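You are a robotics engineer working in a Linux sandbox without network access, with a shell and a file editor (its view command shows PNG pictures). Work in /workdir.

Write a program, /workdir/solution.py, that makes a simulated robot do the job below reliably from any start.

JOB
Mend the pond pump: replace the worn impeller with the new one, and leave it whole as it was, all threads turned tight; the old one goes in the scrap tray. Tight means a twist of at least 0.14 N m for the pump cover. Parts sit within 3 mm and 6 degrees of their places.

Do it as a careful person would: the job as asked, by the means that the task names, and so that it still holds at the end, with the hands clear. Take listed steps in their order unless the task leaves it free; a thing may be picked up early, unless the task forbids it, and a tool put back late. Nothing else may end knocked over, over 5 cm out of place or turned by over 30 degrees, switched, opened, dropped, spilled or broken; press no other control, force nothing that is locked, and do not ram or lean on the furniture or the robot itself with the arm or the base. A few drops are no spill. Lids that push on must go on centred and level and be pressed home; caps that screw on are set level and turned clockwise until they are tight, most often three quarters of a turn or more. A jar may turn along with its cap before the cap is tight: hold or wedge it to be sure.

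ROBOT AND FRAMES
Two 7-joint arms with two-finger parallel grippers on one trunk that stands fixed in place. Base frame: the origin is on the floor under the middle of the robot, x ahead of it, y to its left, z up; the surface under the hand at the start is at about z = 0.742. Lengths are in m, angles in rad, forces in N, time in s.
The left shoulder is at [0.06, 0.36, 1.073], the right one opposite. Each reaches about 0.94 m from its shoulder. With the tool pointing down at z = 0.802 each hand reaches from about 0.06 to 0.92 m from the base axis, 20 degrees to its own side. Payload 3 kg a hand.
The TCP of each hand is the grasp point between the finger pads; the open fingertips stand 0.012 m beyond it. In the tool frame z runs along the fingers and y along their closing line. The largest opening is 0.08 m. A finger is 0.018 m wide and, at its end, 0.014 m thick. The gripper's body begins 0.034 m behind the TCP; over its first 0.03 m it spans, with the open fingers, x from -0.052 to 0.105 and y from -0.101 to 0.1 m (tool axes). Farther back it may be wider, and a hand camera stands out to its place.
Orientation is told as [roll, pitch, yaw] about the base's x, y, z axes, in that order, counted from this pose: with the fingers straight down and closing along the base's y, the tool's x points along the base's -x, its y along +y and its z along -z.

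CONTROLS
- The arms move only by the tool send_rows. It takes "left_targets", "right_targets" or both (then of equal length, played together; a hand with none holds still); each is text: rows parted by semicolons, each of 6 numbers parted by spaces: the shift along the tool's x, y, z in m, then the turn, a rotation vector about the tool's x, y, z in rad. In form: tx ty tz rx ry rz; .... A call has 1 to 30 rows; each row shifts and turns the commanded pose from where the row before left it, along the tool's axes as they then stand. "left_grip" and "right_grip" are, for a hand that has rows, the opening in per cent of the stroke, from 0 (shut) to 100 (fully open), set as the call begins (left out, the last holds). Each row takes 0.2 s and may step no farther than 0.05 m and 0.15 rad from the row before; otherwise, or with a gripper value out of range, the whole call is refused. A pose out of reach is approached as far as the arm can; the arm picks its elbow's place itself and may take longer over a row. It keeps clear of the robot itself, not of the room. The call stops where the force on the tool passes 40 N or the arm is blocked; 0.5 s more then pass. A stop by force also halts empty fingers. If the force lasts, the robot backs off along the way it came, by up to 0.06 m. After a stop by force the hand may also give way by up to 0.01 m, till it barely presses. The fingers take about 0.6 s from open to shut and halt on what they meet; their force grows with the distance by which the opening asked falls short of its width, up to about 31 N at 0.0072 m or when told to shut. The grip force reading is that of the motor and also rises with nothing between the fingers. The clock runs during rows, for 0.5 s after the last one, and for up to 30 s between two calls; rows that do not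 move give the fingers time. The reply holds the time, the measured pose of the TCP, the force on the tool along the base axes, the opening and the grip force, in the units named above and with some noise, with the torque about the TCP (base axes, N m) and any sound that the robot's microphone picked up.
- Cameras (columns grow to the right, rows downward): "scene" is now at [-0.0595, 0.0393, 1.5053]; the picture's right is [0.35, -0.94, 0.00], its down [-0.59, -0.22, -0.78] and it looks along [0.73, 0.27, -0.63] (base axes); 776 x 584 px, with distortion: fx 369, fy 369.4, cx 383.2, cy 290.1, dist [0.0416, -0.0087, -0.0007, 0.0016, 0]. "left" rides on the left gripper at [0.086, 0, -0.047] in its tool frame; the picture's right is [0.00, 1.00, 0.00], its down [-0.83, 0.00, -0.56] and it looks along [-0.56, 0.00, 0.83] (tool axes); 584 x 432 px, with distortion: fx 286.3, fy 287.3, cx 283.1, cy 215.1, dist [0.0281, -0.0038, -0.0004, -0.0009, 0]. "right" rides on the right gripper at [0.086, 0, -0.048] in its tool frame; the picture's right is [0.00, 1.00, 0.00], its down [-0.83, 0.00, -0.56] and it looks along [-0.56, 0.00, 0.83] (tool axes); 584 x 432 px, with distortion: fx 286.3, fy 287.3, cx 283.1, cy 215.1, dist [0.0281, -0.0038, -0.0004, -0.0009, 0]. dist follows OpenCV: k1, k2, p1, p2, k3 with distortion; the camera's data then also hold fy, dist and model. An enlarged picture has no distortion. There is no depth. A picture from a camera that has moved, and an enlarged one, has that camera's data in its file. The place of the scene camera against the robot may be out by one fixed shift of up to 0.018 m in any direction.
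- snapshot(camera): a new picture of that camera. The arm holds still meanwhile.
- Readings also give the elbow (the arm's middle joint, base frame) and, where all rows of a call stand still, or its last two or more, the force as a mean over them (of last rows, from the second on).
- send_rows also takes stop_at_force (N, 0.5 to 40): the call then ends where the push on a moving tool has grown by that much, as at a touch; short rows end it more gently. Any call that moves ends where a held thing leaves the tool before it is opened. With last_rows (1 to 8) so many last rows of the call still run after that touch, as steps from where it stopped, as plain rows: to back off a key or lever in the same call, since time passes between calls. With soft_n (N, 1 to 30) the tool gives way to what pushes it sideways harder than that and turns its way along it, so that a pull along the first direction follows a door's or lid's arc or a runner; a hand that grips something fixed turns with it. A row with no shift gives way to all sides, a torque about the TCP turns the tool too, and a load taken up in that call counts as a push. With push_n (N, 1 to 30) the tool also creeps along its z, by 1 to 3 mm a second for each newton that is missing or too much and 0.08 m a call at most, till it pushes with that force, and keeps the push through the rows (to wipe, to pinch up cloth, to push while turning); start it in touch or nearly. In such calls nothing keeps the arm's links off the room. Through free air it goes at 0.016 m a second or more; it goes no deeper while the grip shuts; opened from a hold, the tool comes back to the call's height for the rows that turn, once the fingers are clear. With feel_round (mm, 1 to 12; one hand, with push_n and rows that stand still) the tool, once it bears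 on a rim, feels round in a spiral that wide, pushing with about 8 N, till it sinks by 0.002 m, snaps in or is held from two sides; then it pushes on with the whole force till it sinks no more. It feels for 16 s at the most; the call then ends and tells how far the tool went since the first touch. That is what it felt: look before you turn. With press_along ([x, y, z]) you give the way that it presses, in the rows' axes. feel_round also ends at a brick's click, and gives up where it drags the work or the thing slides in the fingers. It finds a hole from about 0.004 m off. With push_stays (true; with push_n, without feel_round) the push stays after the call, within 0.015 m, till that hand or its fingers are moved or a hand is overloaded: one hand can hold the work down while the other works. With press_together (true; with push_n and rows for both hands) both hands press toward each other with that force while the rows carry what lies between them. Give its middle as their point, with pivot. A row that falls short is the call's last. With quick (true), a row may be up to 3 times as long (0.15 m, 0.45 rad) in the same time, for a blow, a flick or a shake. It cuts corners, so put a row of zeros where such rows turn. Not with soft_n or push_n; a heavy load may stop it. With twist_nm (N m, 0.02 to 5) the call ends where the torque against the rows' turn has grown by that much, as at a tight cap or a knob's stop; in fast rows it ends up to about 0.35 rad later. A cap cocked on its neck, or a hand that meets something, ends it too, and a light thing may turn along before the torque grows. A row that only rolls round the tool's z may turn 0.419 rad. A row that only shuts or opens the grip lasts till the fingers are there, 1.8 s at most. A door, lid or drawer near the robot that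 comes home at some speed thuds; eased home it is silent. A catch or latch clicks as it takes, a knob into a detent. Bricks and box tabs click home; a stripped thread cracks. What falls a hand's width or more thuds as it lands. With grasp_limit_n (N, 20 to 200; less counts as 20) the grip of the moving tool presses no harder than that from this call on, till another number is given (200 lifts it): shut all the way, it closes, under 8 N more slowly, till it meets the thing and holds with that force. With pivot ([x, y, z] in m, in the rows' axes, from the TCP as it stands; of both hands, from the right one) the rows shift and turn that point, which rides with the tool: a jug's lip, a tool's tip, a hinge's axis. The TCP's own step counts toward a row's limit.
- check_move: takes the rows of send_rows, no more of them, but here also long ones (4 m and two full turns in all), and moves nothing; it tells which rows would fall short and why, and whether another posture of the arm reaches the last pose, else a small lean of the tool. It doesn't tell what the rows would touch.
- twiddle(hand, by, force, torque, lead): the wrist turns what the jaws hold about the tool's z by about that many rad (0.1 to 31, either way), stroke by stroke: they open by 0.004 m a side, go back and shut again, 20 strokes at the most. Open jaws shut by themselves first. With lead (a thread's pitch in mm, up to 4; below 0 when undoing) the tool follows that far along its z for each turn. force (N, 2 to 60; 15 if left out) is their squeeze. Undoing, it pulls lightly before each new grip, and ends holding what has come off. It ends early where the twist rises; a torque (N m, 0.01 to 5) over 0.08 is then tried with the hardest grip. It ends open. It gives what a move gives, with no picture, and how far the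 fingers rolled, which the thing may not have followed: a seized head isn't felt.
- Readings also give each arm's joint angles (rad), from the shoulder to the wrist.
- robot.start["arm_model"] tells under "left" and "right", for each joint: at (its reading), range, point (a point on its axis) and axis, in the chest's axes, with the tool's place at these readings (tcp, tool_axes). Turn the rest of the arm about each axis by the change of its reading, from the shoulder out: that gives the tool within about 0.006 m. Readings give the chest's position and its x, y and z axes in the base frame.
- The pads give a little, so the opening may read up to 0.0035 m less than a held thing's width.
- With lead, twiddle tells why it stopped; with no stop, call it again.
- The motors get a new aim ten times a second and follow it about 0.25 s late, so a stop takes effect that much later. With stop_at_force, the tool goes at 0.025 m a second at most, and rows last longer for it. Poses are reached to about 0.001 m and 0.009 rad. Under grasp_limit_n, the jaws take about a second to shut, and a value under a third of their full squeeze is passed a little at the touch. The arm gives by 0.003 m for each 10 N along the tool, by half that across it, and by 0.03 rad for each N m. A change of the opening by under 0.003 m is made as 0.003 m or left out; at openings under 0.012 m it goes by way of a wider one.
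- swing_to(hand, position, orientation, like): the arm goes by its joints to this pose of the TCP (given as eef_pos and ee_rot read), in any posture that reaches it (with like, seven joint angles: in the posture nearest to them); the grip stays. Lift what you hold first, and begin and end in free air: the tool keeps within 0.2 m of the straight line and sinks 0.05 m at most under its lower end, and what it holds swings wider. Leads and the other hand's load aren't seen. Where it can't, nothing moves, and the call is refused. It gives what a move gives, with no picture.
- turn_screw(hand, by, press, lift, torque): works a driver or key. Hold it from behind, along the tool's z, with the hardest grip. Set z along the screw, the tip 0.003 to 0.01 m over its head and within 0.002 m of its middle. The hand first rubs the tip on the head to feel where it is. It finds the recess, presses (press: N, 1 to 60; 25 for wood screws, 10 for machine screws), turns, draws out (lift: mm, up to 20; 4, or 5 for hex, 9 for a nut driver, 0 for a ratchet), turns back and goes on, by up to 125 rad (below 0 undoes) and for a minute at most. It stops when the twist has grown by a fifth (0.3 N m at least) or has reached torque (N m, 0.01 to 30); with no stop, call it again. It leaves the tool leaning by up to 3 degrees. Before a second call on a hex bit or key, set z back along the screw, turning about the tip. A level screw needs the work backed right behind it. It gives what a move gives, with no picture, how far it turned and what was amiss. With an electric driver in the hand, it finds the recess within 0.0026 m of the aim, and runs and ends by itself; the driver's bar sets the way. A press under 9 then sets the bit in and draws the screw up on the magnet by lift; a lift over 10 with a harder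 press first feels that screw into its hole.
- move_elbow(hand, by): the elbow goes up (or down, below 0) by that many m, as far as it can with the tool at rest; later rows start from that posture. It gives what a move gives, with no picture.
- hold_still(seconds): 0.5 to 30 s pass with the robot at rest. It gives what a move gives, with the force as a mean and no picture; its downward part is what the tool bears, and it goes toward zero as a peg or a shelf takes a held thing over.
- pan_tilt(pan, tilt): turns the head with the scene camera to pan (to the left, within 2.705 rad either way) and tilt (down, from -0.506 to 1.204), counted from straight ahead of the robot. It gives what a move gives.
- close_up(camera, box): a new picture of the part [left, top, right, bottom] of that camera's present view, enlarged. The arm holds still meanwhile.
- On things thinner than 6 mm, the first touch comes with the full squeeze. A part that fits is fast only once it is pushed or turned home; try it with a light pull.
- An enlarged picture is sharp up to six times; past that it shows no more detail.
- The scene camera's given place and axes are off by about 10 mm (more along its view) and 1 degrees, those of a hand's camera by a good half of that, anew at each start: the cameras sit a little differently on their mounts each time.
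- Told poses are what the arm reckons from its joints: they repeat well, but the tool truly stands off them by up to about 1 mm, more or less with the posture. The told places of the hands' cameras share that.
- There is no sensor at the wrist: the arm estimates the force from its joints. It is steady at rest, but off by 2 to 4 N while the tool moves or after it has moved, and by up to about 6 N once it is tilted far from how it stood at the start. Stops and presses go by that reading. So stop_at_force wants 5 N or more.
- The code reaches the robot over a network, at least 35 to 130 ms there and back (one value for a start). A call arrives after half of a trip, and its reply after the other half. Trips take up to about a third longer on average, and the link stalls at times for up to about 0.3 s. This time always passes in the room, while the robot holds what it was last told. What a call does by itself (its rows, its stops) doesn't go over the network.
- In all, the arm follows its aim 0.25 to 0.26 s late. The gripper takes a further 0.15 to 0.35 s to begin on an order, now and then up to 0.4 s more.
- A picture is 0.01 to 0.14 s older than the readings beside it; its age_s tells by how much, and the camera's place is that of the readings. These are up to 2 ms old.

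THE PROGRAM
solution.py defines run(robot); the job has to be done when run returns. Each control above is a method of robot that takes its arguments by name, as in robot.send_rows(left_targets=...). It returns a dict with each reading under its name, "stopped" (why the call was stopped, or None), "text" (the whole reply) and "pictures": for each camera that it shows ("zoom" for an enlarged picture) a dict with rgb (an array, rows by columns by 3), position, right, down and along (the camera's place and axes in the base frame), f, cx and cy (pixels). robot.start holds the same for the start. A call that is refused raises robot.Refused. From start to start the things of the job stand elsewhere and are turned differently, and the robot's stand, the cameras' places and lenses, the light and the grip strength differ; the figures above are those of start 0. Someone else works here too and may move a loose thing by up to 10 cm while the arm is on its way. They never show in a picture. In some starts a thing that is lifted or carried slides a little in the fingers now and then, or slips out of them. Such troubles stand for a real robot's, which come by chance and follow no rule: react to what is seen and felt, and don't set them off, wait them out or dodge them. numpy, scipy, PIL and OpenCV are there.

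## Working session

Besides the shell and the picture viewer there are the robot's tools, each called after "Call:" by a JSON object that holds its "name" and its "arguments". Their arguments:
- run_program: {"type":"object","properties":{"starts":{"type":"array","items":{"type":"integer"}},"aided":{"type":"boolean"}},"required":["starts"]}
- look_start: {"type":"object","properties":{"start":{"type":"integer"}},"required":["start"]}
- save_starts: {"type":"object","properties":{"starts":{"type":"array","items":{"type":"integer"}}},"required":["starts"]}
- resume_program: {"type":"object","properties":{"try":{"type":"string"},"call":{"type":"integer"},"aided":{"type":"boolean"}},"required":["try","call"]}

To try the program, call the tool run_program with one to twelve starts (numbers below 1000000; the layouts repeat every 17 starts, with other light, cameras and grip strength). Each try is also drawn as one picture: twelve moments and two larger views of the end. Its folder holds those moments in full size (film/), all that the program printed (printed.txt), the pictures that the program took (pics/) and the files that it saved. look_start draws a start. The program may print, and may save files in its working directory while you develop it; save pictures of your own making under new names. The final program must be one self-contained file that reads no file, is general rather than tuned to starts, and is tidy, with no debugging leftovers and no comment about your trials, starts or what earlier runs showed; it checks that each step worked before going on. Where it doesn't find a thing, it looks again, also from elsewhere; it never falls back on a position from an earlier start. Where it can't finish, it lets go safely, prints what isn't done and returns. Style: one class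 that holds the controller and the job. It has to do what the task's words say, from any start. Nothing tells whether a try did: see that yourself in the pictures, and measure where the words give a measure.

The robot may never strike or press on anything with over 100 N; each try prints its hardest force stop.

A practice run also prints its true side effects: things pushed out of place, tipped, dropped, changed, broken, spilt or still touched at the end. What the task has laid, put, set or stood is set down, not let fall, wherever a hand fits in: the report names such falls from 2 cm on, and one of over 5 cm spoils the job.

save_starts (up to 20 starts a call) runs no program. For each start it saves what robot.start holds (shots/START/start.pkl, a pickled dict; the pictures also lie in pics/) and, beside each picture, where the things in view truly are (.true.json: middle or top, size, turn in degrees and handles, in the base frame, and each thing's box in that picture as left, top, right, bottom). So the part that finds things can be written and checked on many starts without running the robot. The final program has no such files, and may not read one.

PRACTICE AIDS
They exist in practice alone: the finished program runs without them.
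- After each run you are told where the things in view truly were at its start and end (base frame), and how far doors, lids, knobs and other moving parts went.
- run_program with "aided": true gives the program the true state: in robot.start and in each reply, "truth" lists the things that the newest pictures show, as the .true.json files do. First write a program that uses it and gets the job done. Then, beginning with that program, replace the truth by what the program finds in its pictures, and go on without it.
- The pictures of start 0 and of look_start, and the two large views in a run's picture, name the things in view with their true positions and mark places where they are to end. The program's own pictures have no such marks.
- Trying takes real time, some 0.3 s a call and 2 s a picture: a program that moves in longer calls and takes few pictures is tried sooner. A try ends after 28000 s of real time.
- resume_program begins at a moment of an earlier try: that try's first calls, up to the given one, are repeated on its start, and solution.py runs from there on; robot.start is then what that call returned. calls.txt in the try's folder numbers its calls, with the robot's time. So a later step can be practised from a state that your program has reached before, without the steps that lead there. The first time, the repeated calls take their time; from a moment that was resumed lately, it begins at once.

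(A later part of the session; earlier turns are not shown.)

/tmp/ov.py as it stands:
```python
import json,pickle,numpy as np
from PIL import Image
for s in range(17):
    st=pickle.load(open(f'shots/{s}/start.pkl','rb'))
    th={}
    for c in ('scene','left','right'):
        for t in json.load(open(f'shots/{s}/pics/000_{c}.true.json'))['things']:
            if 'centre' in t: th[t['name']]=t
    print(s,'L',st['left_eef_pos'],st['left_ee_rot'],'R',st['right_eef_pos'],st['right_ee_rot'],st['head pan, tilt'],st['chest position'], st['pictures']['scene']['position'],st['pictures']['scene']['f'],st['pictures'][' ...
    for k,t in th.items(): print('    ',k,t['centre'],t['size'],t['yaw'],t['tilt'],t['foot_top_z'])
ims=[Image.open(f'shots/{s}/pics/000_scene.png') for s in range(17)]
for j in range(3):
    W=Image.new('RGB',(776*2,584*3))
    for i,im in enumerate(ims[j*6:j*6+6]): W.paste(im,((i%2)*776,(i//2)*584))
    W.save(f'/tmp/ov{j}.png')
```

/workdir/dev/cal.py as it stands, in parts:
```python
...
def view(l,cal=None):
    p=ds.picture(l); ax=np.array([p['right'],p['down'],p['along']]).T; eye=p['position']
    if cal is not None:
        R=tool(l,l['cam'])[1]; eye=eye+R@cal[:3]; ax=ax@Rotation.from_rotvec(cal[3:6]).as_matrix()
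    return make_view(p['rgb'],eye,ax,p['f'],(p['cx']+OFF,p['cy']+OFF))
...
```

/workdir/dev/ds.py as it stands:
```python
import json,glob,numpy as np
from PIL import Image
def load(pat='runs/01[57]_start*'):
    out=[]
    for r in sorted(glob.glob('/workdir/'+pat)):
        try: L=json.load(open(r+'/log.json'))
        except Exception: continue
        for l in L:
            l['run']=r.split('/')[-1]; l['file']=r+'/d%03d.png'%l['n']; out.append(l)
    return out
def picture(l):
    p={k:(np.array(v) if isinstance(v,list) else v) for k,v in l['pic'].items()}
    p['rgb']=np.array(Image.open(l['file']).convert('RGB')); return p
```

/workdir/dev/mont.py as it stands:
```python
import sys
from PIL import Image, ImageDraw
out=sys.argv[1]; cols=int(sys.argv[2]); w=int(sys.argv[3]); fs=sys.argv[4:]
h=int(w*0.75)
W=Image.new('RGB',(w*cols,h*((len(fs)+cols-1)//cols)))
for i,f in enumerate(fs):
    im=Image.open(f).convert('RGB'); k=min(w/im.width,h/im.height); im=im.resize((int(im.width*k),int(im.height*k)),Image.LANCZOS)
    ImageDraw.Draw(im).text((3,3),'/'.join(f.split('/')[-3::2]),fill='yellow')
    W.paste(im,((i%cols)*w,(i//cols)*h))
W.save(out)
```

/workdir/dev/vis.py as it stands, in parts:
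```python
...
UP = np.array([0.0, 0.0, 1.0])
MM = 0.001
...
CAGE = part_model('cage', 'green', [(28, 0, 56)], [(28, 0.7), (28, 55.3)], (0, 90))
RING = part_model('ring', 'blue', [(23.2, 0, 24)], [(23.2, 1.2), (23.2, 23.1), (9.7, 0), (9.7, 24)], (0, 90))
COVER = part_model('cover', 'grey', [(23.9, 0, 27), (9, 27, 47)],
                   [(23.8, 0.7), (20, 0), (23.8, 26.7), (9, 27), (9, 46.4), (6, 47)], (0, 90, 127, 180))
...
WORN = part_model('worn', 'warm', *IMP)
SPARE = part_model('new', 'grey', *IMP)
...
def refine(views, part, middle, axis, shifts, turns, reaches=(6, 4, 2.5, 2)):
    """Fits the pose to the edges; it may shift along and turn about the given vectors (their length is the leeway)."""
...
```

```bash
cd /workdir; python dev/mont.py /tmp/sv.png 3 640 runs/017_start{1,6,8,11,15,16}/d000.png; grep -h "inserted t\|push t\|unload t\|pulled t" runs/017_start7/printed.txt runs/017_start9/printed.txt runs/017_start10/printed.txt | cut -c1-260; ls runs/017_start7 | grep -v "^d[0-9]"
```

```text
pulled t 64.2 p [0.6704, -0.0504, 0.8744] e [ 0.3 -0.7  0.3] r [0.0, -0.002, 0.0] F [0.8, -1.0, -0.5] T [0.14, 0.12, -0.06] gap 0.0558 30.8 stop  ['heard: pop']
inserted t 207.3 p [0.6703, -0.0501, 0.8423] e [0. 0. 0.] r [0.005, 0.002, 0.0] F [0.2, 0.4, 1.0] T [-0.04, 0.06, 0.12] gap 0.0303 17.8 stop stopped in row 14 (right hand): the force on the tool changed by as mu []
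inserted t 230.2 p [0.6696, -0.0497, 0.8459] e [0. 0. 0.] r [-0.003, -0.002, -0.002] F [-0.1, -1.3, 1.7] T [0.12, 0.03, 0.08] gap 0.0469 30.9 stop stopped in row 10 (right hand): the force on the tool changed by as mu []
inserted t 309.2 p [0.6703, -0.0496, 0.8661] e [0.1 0.2 0.1] r [0.0, 0.0, 0.001] F [1.1, -0.7, 1.6] T [0.03, 0.08, 0.09] gap 0.0445 1.4 stop  []
inserted t 331.5 p [0.6705, -0.0498, 0.8596] e [0. 0. 0.] r [0.002, -0.002, 0.004] F [0.1, 0.7, 2.0] T [-0.07, 0.11, -0.05] gap 0.0561 30.9 stop stopped in row 18 (right hand): the force on the tool changed by as mu []
push t 334.1 p [0.6704, -0.0498, 0.8582] e [0. 0. 0.] r [0.002, -0.01, 0.003] F [-13.1, -6.4, 29.8] T [-0.03, -0.13, -0.01] gap 0.0561 31.6 stop  ['heard: snap']
unload t 335.8 p [0.6704, -0.0498, 0.8582] e [ 0.1  0.  -8. ] r [0.002, -0.01, 0.003] F [-5.0, -2.6, 15.0] T [-0.06, 0.03, -0.02] gap 0.0561 30.7 stop  []
pulled t 66.4 p [0.7697, -0.0496, 0.8739] e [0.2 0.3 0.2] r [0.001, -0.003, 0.0] F [1.8, 3.0, -0.4] T [-0.25, 0.11, -0.04] gap 0.0559 39.2 stop  ['heard: pop']
inserted t 211.3 p [0.7703, -0.0495, 0.8416] e [0.4 0.1 5.6] r [-0.005, -0.005, -0.002] F [0.1, 1.8, 11.4] T [-0.34, 0.27, 0.18] gap 0.03 19.0 stop  []
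inserted t 236.7 p [0.7704, -0.0499, 0.845] e [0. 0. 0.] r [0.0, 0.002, -0.002] F [2.0, 1.5, 1.5] T [-0.11, 0.24, 0.02] gap 0.0468 38.8 stop stopped in row 11 (right hand): the force on the tool changed by as mu []
inserted t 315.9 p [0.7709, -0.05, 0.8823] e [0. 0. 0.] r [-0.002, 0.0, 0.003] F [2.0, 2.8, 2.0] T [-0.18, 0.19, -0.09] gap 0.0418 25.2 stop stopped in row 6 (right hand): the force on the tool changed by as muc []
inserted t 340.0 p [0.7704, -0.0499, 0.8598] e [0. 0. 0.] r [0.005, -0.004, -0.004] F [0.1, 1.4, 2.1] T [-0.07, -0.02, -0.01] gap 0.0561 38.8 stop stopped in row 18 (right hand): the force on the tool changed by as mu []
push t 342.6 p [0.7706, -0.0499, 0.8584] e [0. 0. 0.] r [0.002, -0.009, -0.004] F [-11.9, -3.7, 28.7] T [-0.33, 0.16, 0.02] gap 0.0561 39.2 stop  ['heard: snap']
unload t 344.4 p [0.7706, -0.0499, 0.8584] e [ 0.1  0.  -8. ] r [0.002, -0.01, -0.004] F [-3.2, -0.5, 13.9] T [-0.11, 0.07, 0.05] gap 0.0561 38.7 stop  []
pulled t 66.1 p [0.6702, -0.1001, 0.8743] e [ 0.7 -0.5  0.2] r [0.0, 0.002, 0.005] F [-0.3, 0.7, -0.6] T [-0.43, -0.33, 0.1] gap 0.0558 28.7 stop  []
inserted t 210.9 p [0.6699, -0.0995, 0.843] e [0. 0. 0.] r [0.002, 0.002, 0.0] F [-1.3, 1.3, 0.8] T [-0.2, -0.26, 0.13] gap 0.0302 17.2 stop stopped in row 14 (right hand): the force on the tool changed by as mu []
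inserted t 237.0 p [0.6698, -0.0989, 0.8456] e [0. 0. 0.] r [-0.002, -0.002, -0.004] F [0.4, 1.3, 0.2] T [-0.29, -0.12, 0.21] gap 0.047 27.3 stop stopped in row 10 (right hand): the force on the tool changed by as mu []
inserted t 317.7 p [0.6708, -0.0991, 0.8823] e [0. 0. 0.] r [0.003, -0.002, -0.003] F [-0.1, 0.9, 2.3] T [0.01, 0.01, 0.06] gap 0.0447 0.0 stop stopped in row 7 (right hand): the force on the tool changed by as muc []
inserted t 341.5 p [0.6704, -0.0993, 0.8595] e [0. 0. 0.] r [-0.002, -0.012, -0.004] F [-2.8, 1.0, 0.5] T [-0.35, -0.48, 0.18] gap 0.056 29.4 stop stopped in row 18 (right hand): the force on the tool changed by as mu []
push t 344.1 p [0.6697, -0.0988, 0.8576] e [0. 0. 0.] r [-0.003, -0.021, -0.003] F [-14.3, -3.0, 26.6] T [-0.45, -0.29, 0.18] gap 0.056 28.7 stop  ['heard: snap']
unload t 345.9 p [0.6697, -0.0988, 0.8576] e [ 0.2 -0.  -8. ] r [-0.002, -0.017, -0.003] F [-8.4, -0.6, 12.6] T [-0.39, -0.35, 0.08] gap 0.056 29.0 stop  []
calls.txt
film
film.png
log.json
pics
printed.txt
solution.py
```

View /tmp/sv.png

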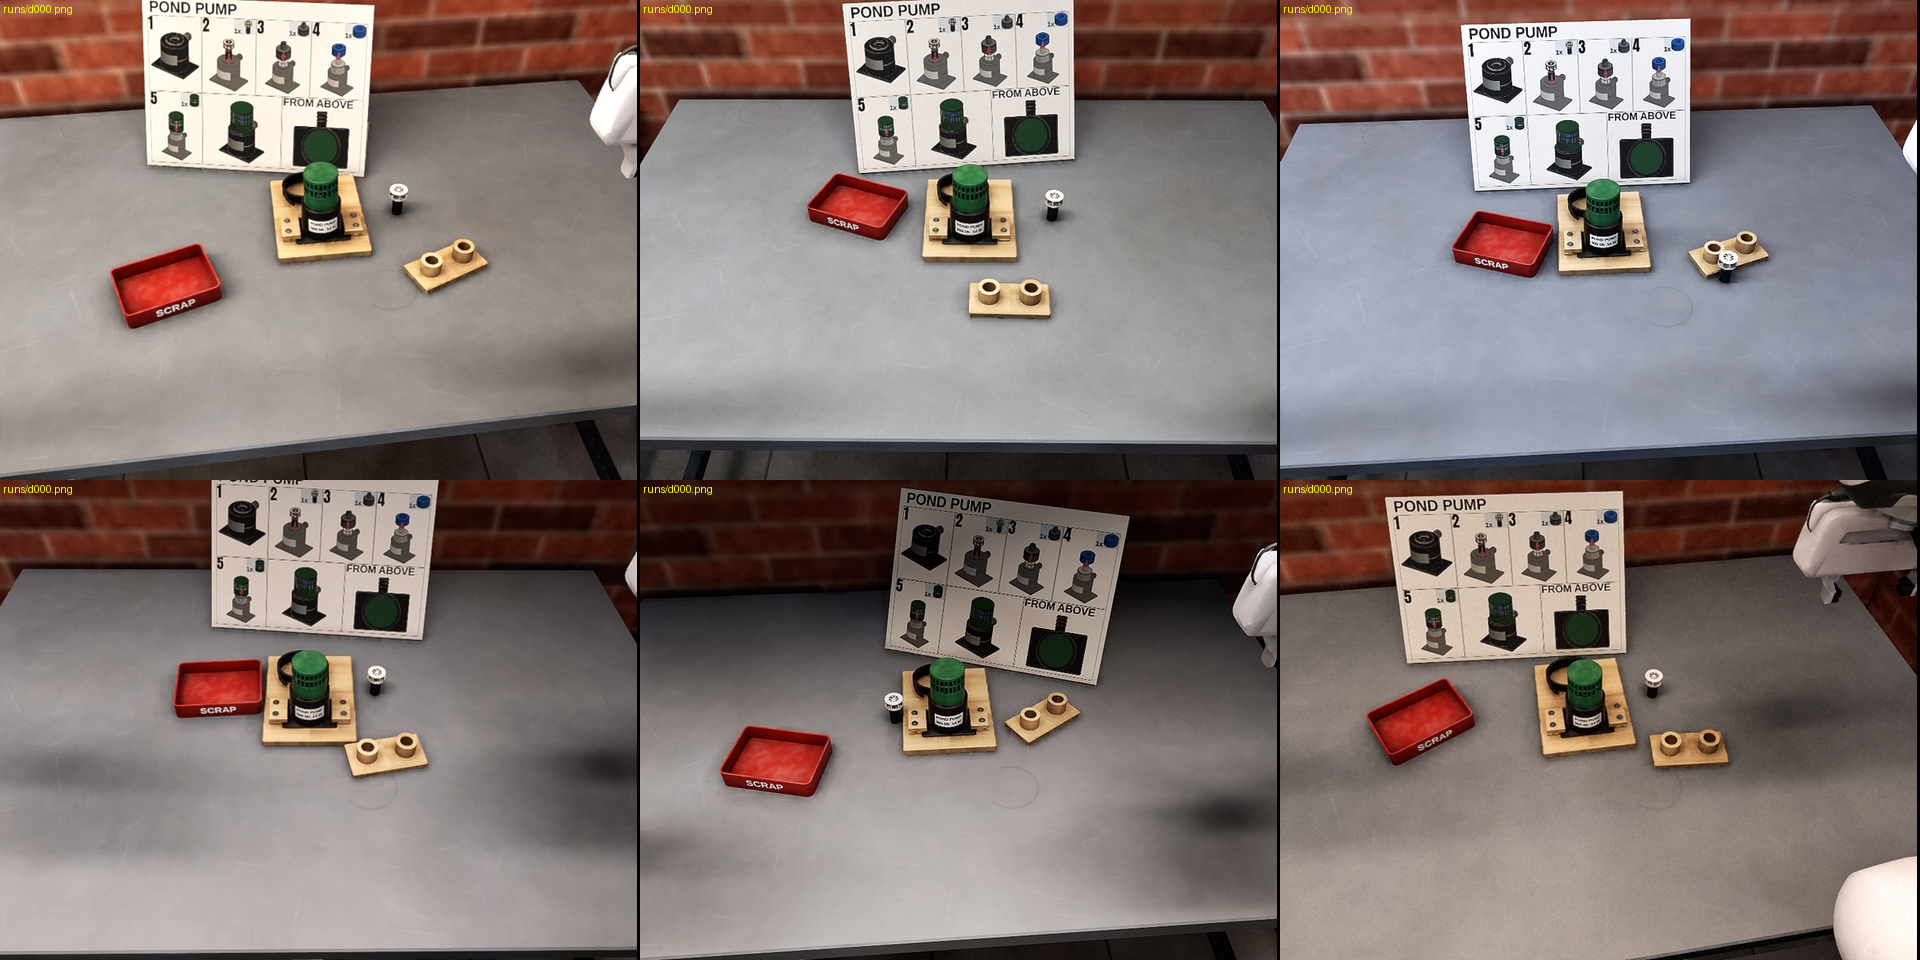

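```bash
cd /workdir; cat dev/t_hand.py | head -40; cat > dev/t_seat.py <<'E'
import sys,pickle; sys.path.insert(0,'/workdir/dev')
import ds,cal,numpy as np
from vis import *
C=pickle.load(open('/workdir/dev/cal.pkl','rb')); D=ds.load()
PN={'strainer cage':(CAGE,.823),'filter ring':(RING,.850),'pump cover':(COVER,.823),'worn impeller':(WORN,.791),'new impeller':(SPARE,.791)}
res={}
for run in sorted({l['run'] for l in D}):
    L=[l for l in D if l['run']==run]; P=np.round(L[0]['known']['strainer cage']['centre'][:2],2); seen=set()
    for l in L:
        t=l['tag'].split(' ',1)
        if t[0] not in('hover','seated'): continue
        p=np.array(l['st'][l['cam']+'_eef_pos'])
        if np.linalg.norm(p[:2]-P)>0.01: continue
        c=C[run,l['cam']]; v=cal.view(l,c)
        for nm,(part,seat) in PN.items():
            m=np.r_[P+c[6:8],seat+part.height/2]
            f=refine([v],part,m,UP,np.eye(3)*2*MM,np.eye(3)[:2]*0.03,(5,3,2))
            res.setdefault((l['tag'],nm),[]).append(np.r_[f.score,(f.middle-m)*1e3,np.degrees(np.arccos(f.axis[2]))])
for (tag,nm),r in res.items():
    r=np.array(r)
    if nm in tag: print('%-22s n%2d score %.2f..%.2f  mean'%(tag,len(r),r[:,0].min(),r[:,0].max()),r[:,1:].mean(0),'sd',r[:,1:].std(0),'maxabs',np.abs(r[:,1:]).max(0))
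    else: print('      absent %-14s in %-22s max score %.2f'%(nm,tag,r[:,0].max()))
E
python dev/t_seat.py
```

```text
from ov import *
D=ds.load(); C=pickle.load(open('/workdir/dev/cal.pkl','rb'))
G={'strainer cage':0.035,'filter ring':0.017,'pump cover':0.019,'worn impeller':0.051,'new impeller':0.051}
out={}; fs=[]
for l in D:
    kind=l['tag'].split()[0]
    if kind not in('around','lifted','carried','over'): continue
    name=l['tag'].split(' ',1)[1]; part=PARTS[name]; tr=l['known'][name]; t=np.array(tr['centre']); h=l['cam']; p,R=tool(l,h); c=C[l['run'],h]
    v=view(l,c); gap=l['st'][h+'_finger_gap']; gone=np.linalg.norm(t-p)>0.05
    f=fit_between_fingers(v,part,p,R,p+R[:,2]*(G[name]-part.height/2),-R[:,2],min(1,(gap+0.0005)/0.0464) if part is RING else 1)
    e=(f.middle-t-np.r_[c[6:],0])*1e3; tl=np.degrees(np.arccos(f.axis[2]))-tr['tilt']
    if gone: print('gone',l['run'],l['tag'],'%.2f'%f.score); continue
    out.setdefault((name,kind),[]).append(np.r_[e,tl,f.score])
    if np.abs(e).max()>2 or abs(tl)>4 or f.score<0.3: print(l['run'],l['n'],l['tag'],e,'%.1f %.2f'%(tl,f.score),gap); fs.append(draw(v,part,f,'/tmp/o%d.png'%len(fs)))
for k,v in sorted(out.items()): v=np.array(v); print(k,len(v),v.mean(0),v.std(0),'min %.2f'%v[:,4].min())
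subprocess.run(['python3','/workdir/dev/mont.py','/tmp/m1.png','4','440']+fs[:12])
hover strainer cage    n14 score 0.80..0.92  mean [0.03 0.06 0.15 0.19] sd [0.15 0.1  0.12 0.09] maxabs [0.33 0.27 0.39 0.39]
      absent filter ring    in hover strainer cage    max score 0.04
      absent pump cover     in hover strainer cage    max score 0.04
      absent worn impeller  in hover strainer cage    max score 0.03
      absent new impeller   in hover strainer cage    max score 0.02
      absent strainer cage  in hover filter ring      max score 0.06
hover filter ring      n14 score 0.86..0.93  mean [ 0.21  0.03 -0.34  0.78] sd [0.12 0.1  0.11 0.16] maxabs [0.47 0.22 0.6  1.06]
      absent pump cover     in hover filter ring      max score 0.37
      absent worn impeller  in hover filter ring      max score 0.05
      absent new impeller   in hover filter ring      max score 0.04
      absent strainer cage  in hover pump cover       max score 0.06
      absent filter ring    in hover pump cover       max score 0.07
hover pump cover       n13 score 0.80..0.88  mean [-0.09 -0.01  0.02  0.14] sd [0.15 0.12 0.2  0.1 ] maxabs [0.42 0.28 0.41 0.32]
      absent worn impeller  in hover pump cover       max score 0.05
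      absent new impeller   in hover pump cover       max score 0.10
      absent strainer cage  in hover worn impeller    max score 0.02
      absent filter ring    in hover worn impeller    max score 0.02
      absent pump cover     in hover worn impeller    max score 0.07
hover worn impeller    n13 score 0.62..0.73  mean [ 0.51 -0.1  -0.04  0.95] sd [0.18 0.17 0.2  0.2 ] maxabs [0.9  0.46 0.47 1.44]
      absent new impeller   in hover worn impeller    max score 0.22
      absent strainer cage  in seated new impeller    max score 0.02
      absent filter ring    in seated new impeller    max score 0.04
      absent pump cover     in seated new impeller    max score 0.13
      absent worn impeller  in seated new impeller    max score 0.17
seated new impeller    n11 score 0.78..0.84  mean [0.44 0.33 0.32 1.06] sd [0.36 0.48 0.28 0.18] maxabs [1.04 0.86 0.82 1.5 ]
      absent strainer cage  in seated pump cover      max score 0.06
      absent filter ring    in seated pump cover      max score 0.09
seated pump cover      n11 score 0.08..0.86  mean [-0.2   0.01  0.11  0.31] sd [0.62 0.21 0.44 0.56] maxabs [2.15 0.57 1.44 2.06]
      absent worn impeller  in seated pump cover      max score 0.16
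      absent new impeller   in seated pump cover      max score 0.79
      absent strainer cage  in seated filter ring     max score 0.07
seated filter ring     n10 score 0.09..0.92  mean [-0.15  0.1   0.24  0.6 ] sd [0.36 0.6  0.64 0.29] maxabs [0.87 0.97 2.06 1.06]
      absent pump cover     in seated filter ring     max score 0.83
      absent worn impeller  in seated filter ring     max score 0.05
      absent new impeller   in seated filter ring     max score 0.08
seated strainer cage   n 9 score 0.80..0.90  mean [0.03 0.02 0.04 0.16] sd [0.1  0.16 0.13 0.11] maxabs [0.15 0.31 0.28 0.34]
      absent filter ring    in seated strainer cage   max score 0.04
      absent pump cover     in seated strainer cage   max score 0.04
      absent worn impeller  in seated strainer cage   max score 0.03
      absent new impeller   in seated strainer cage   max score 0.03
```

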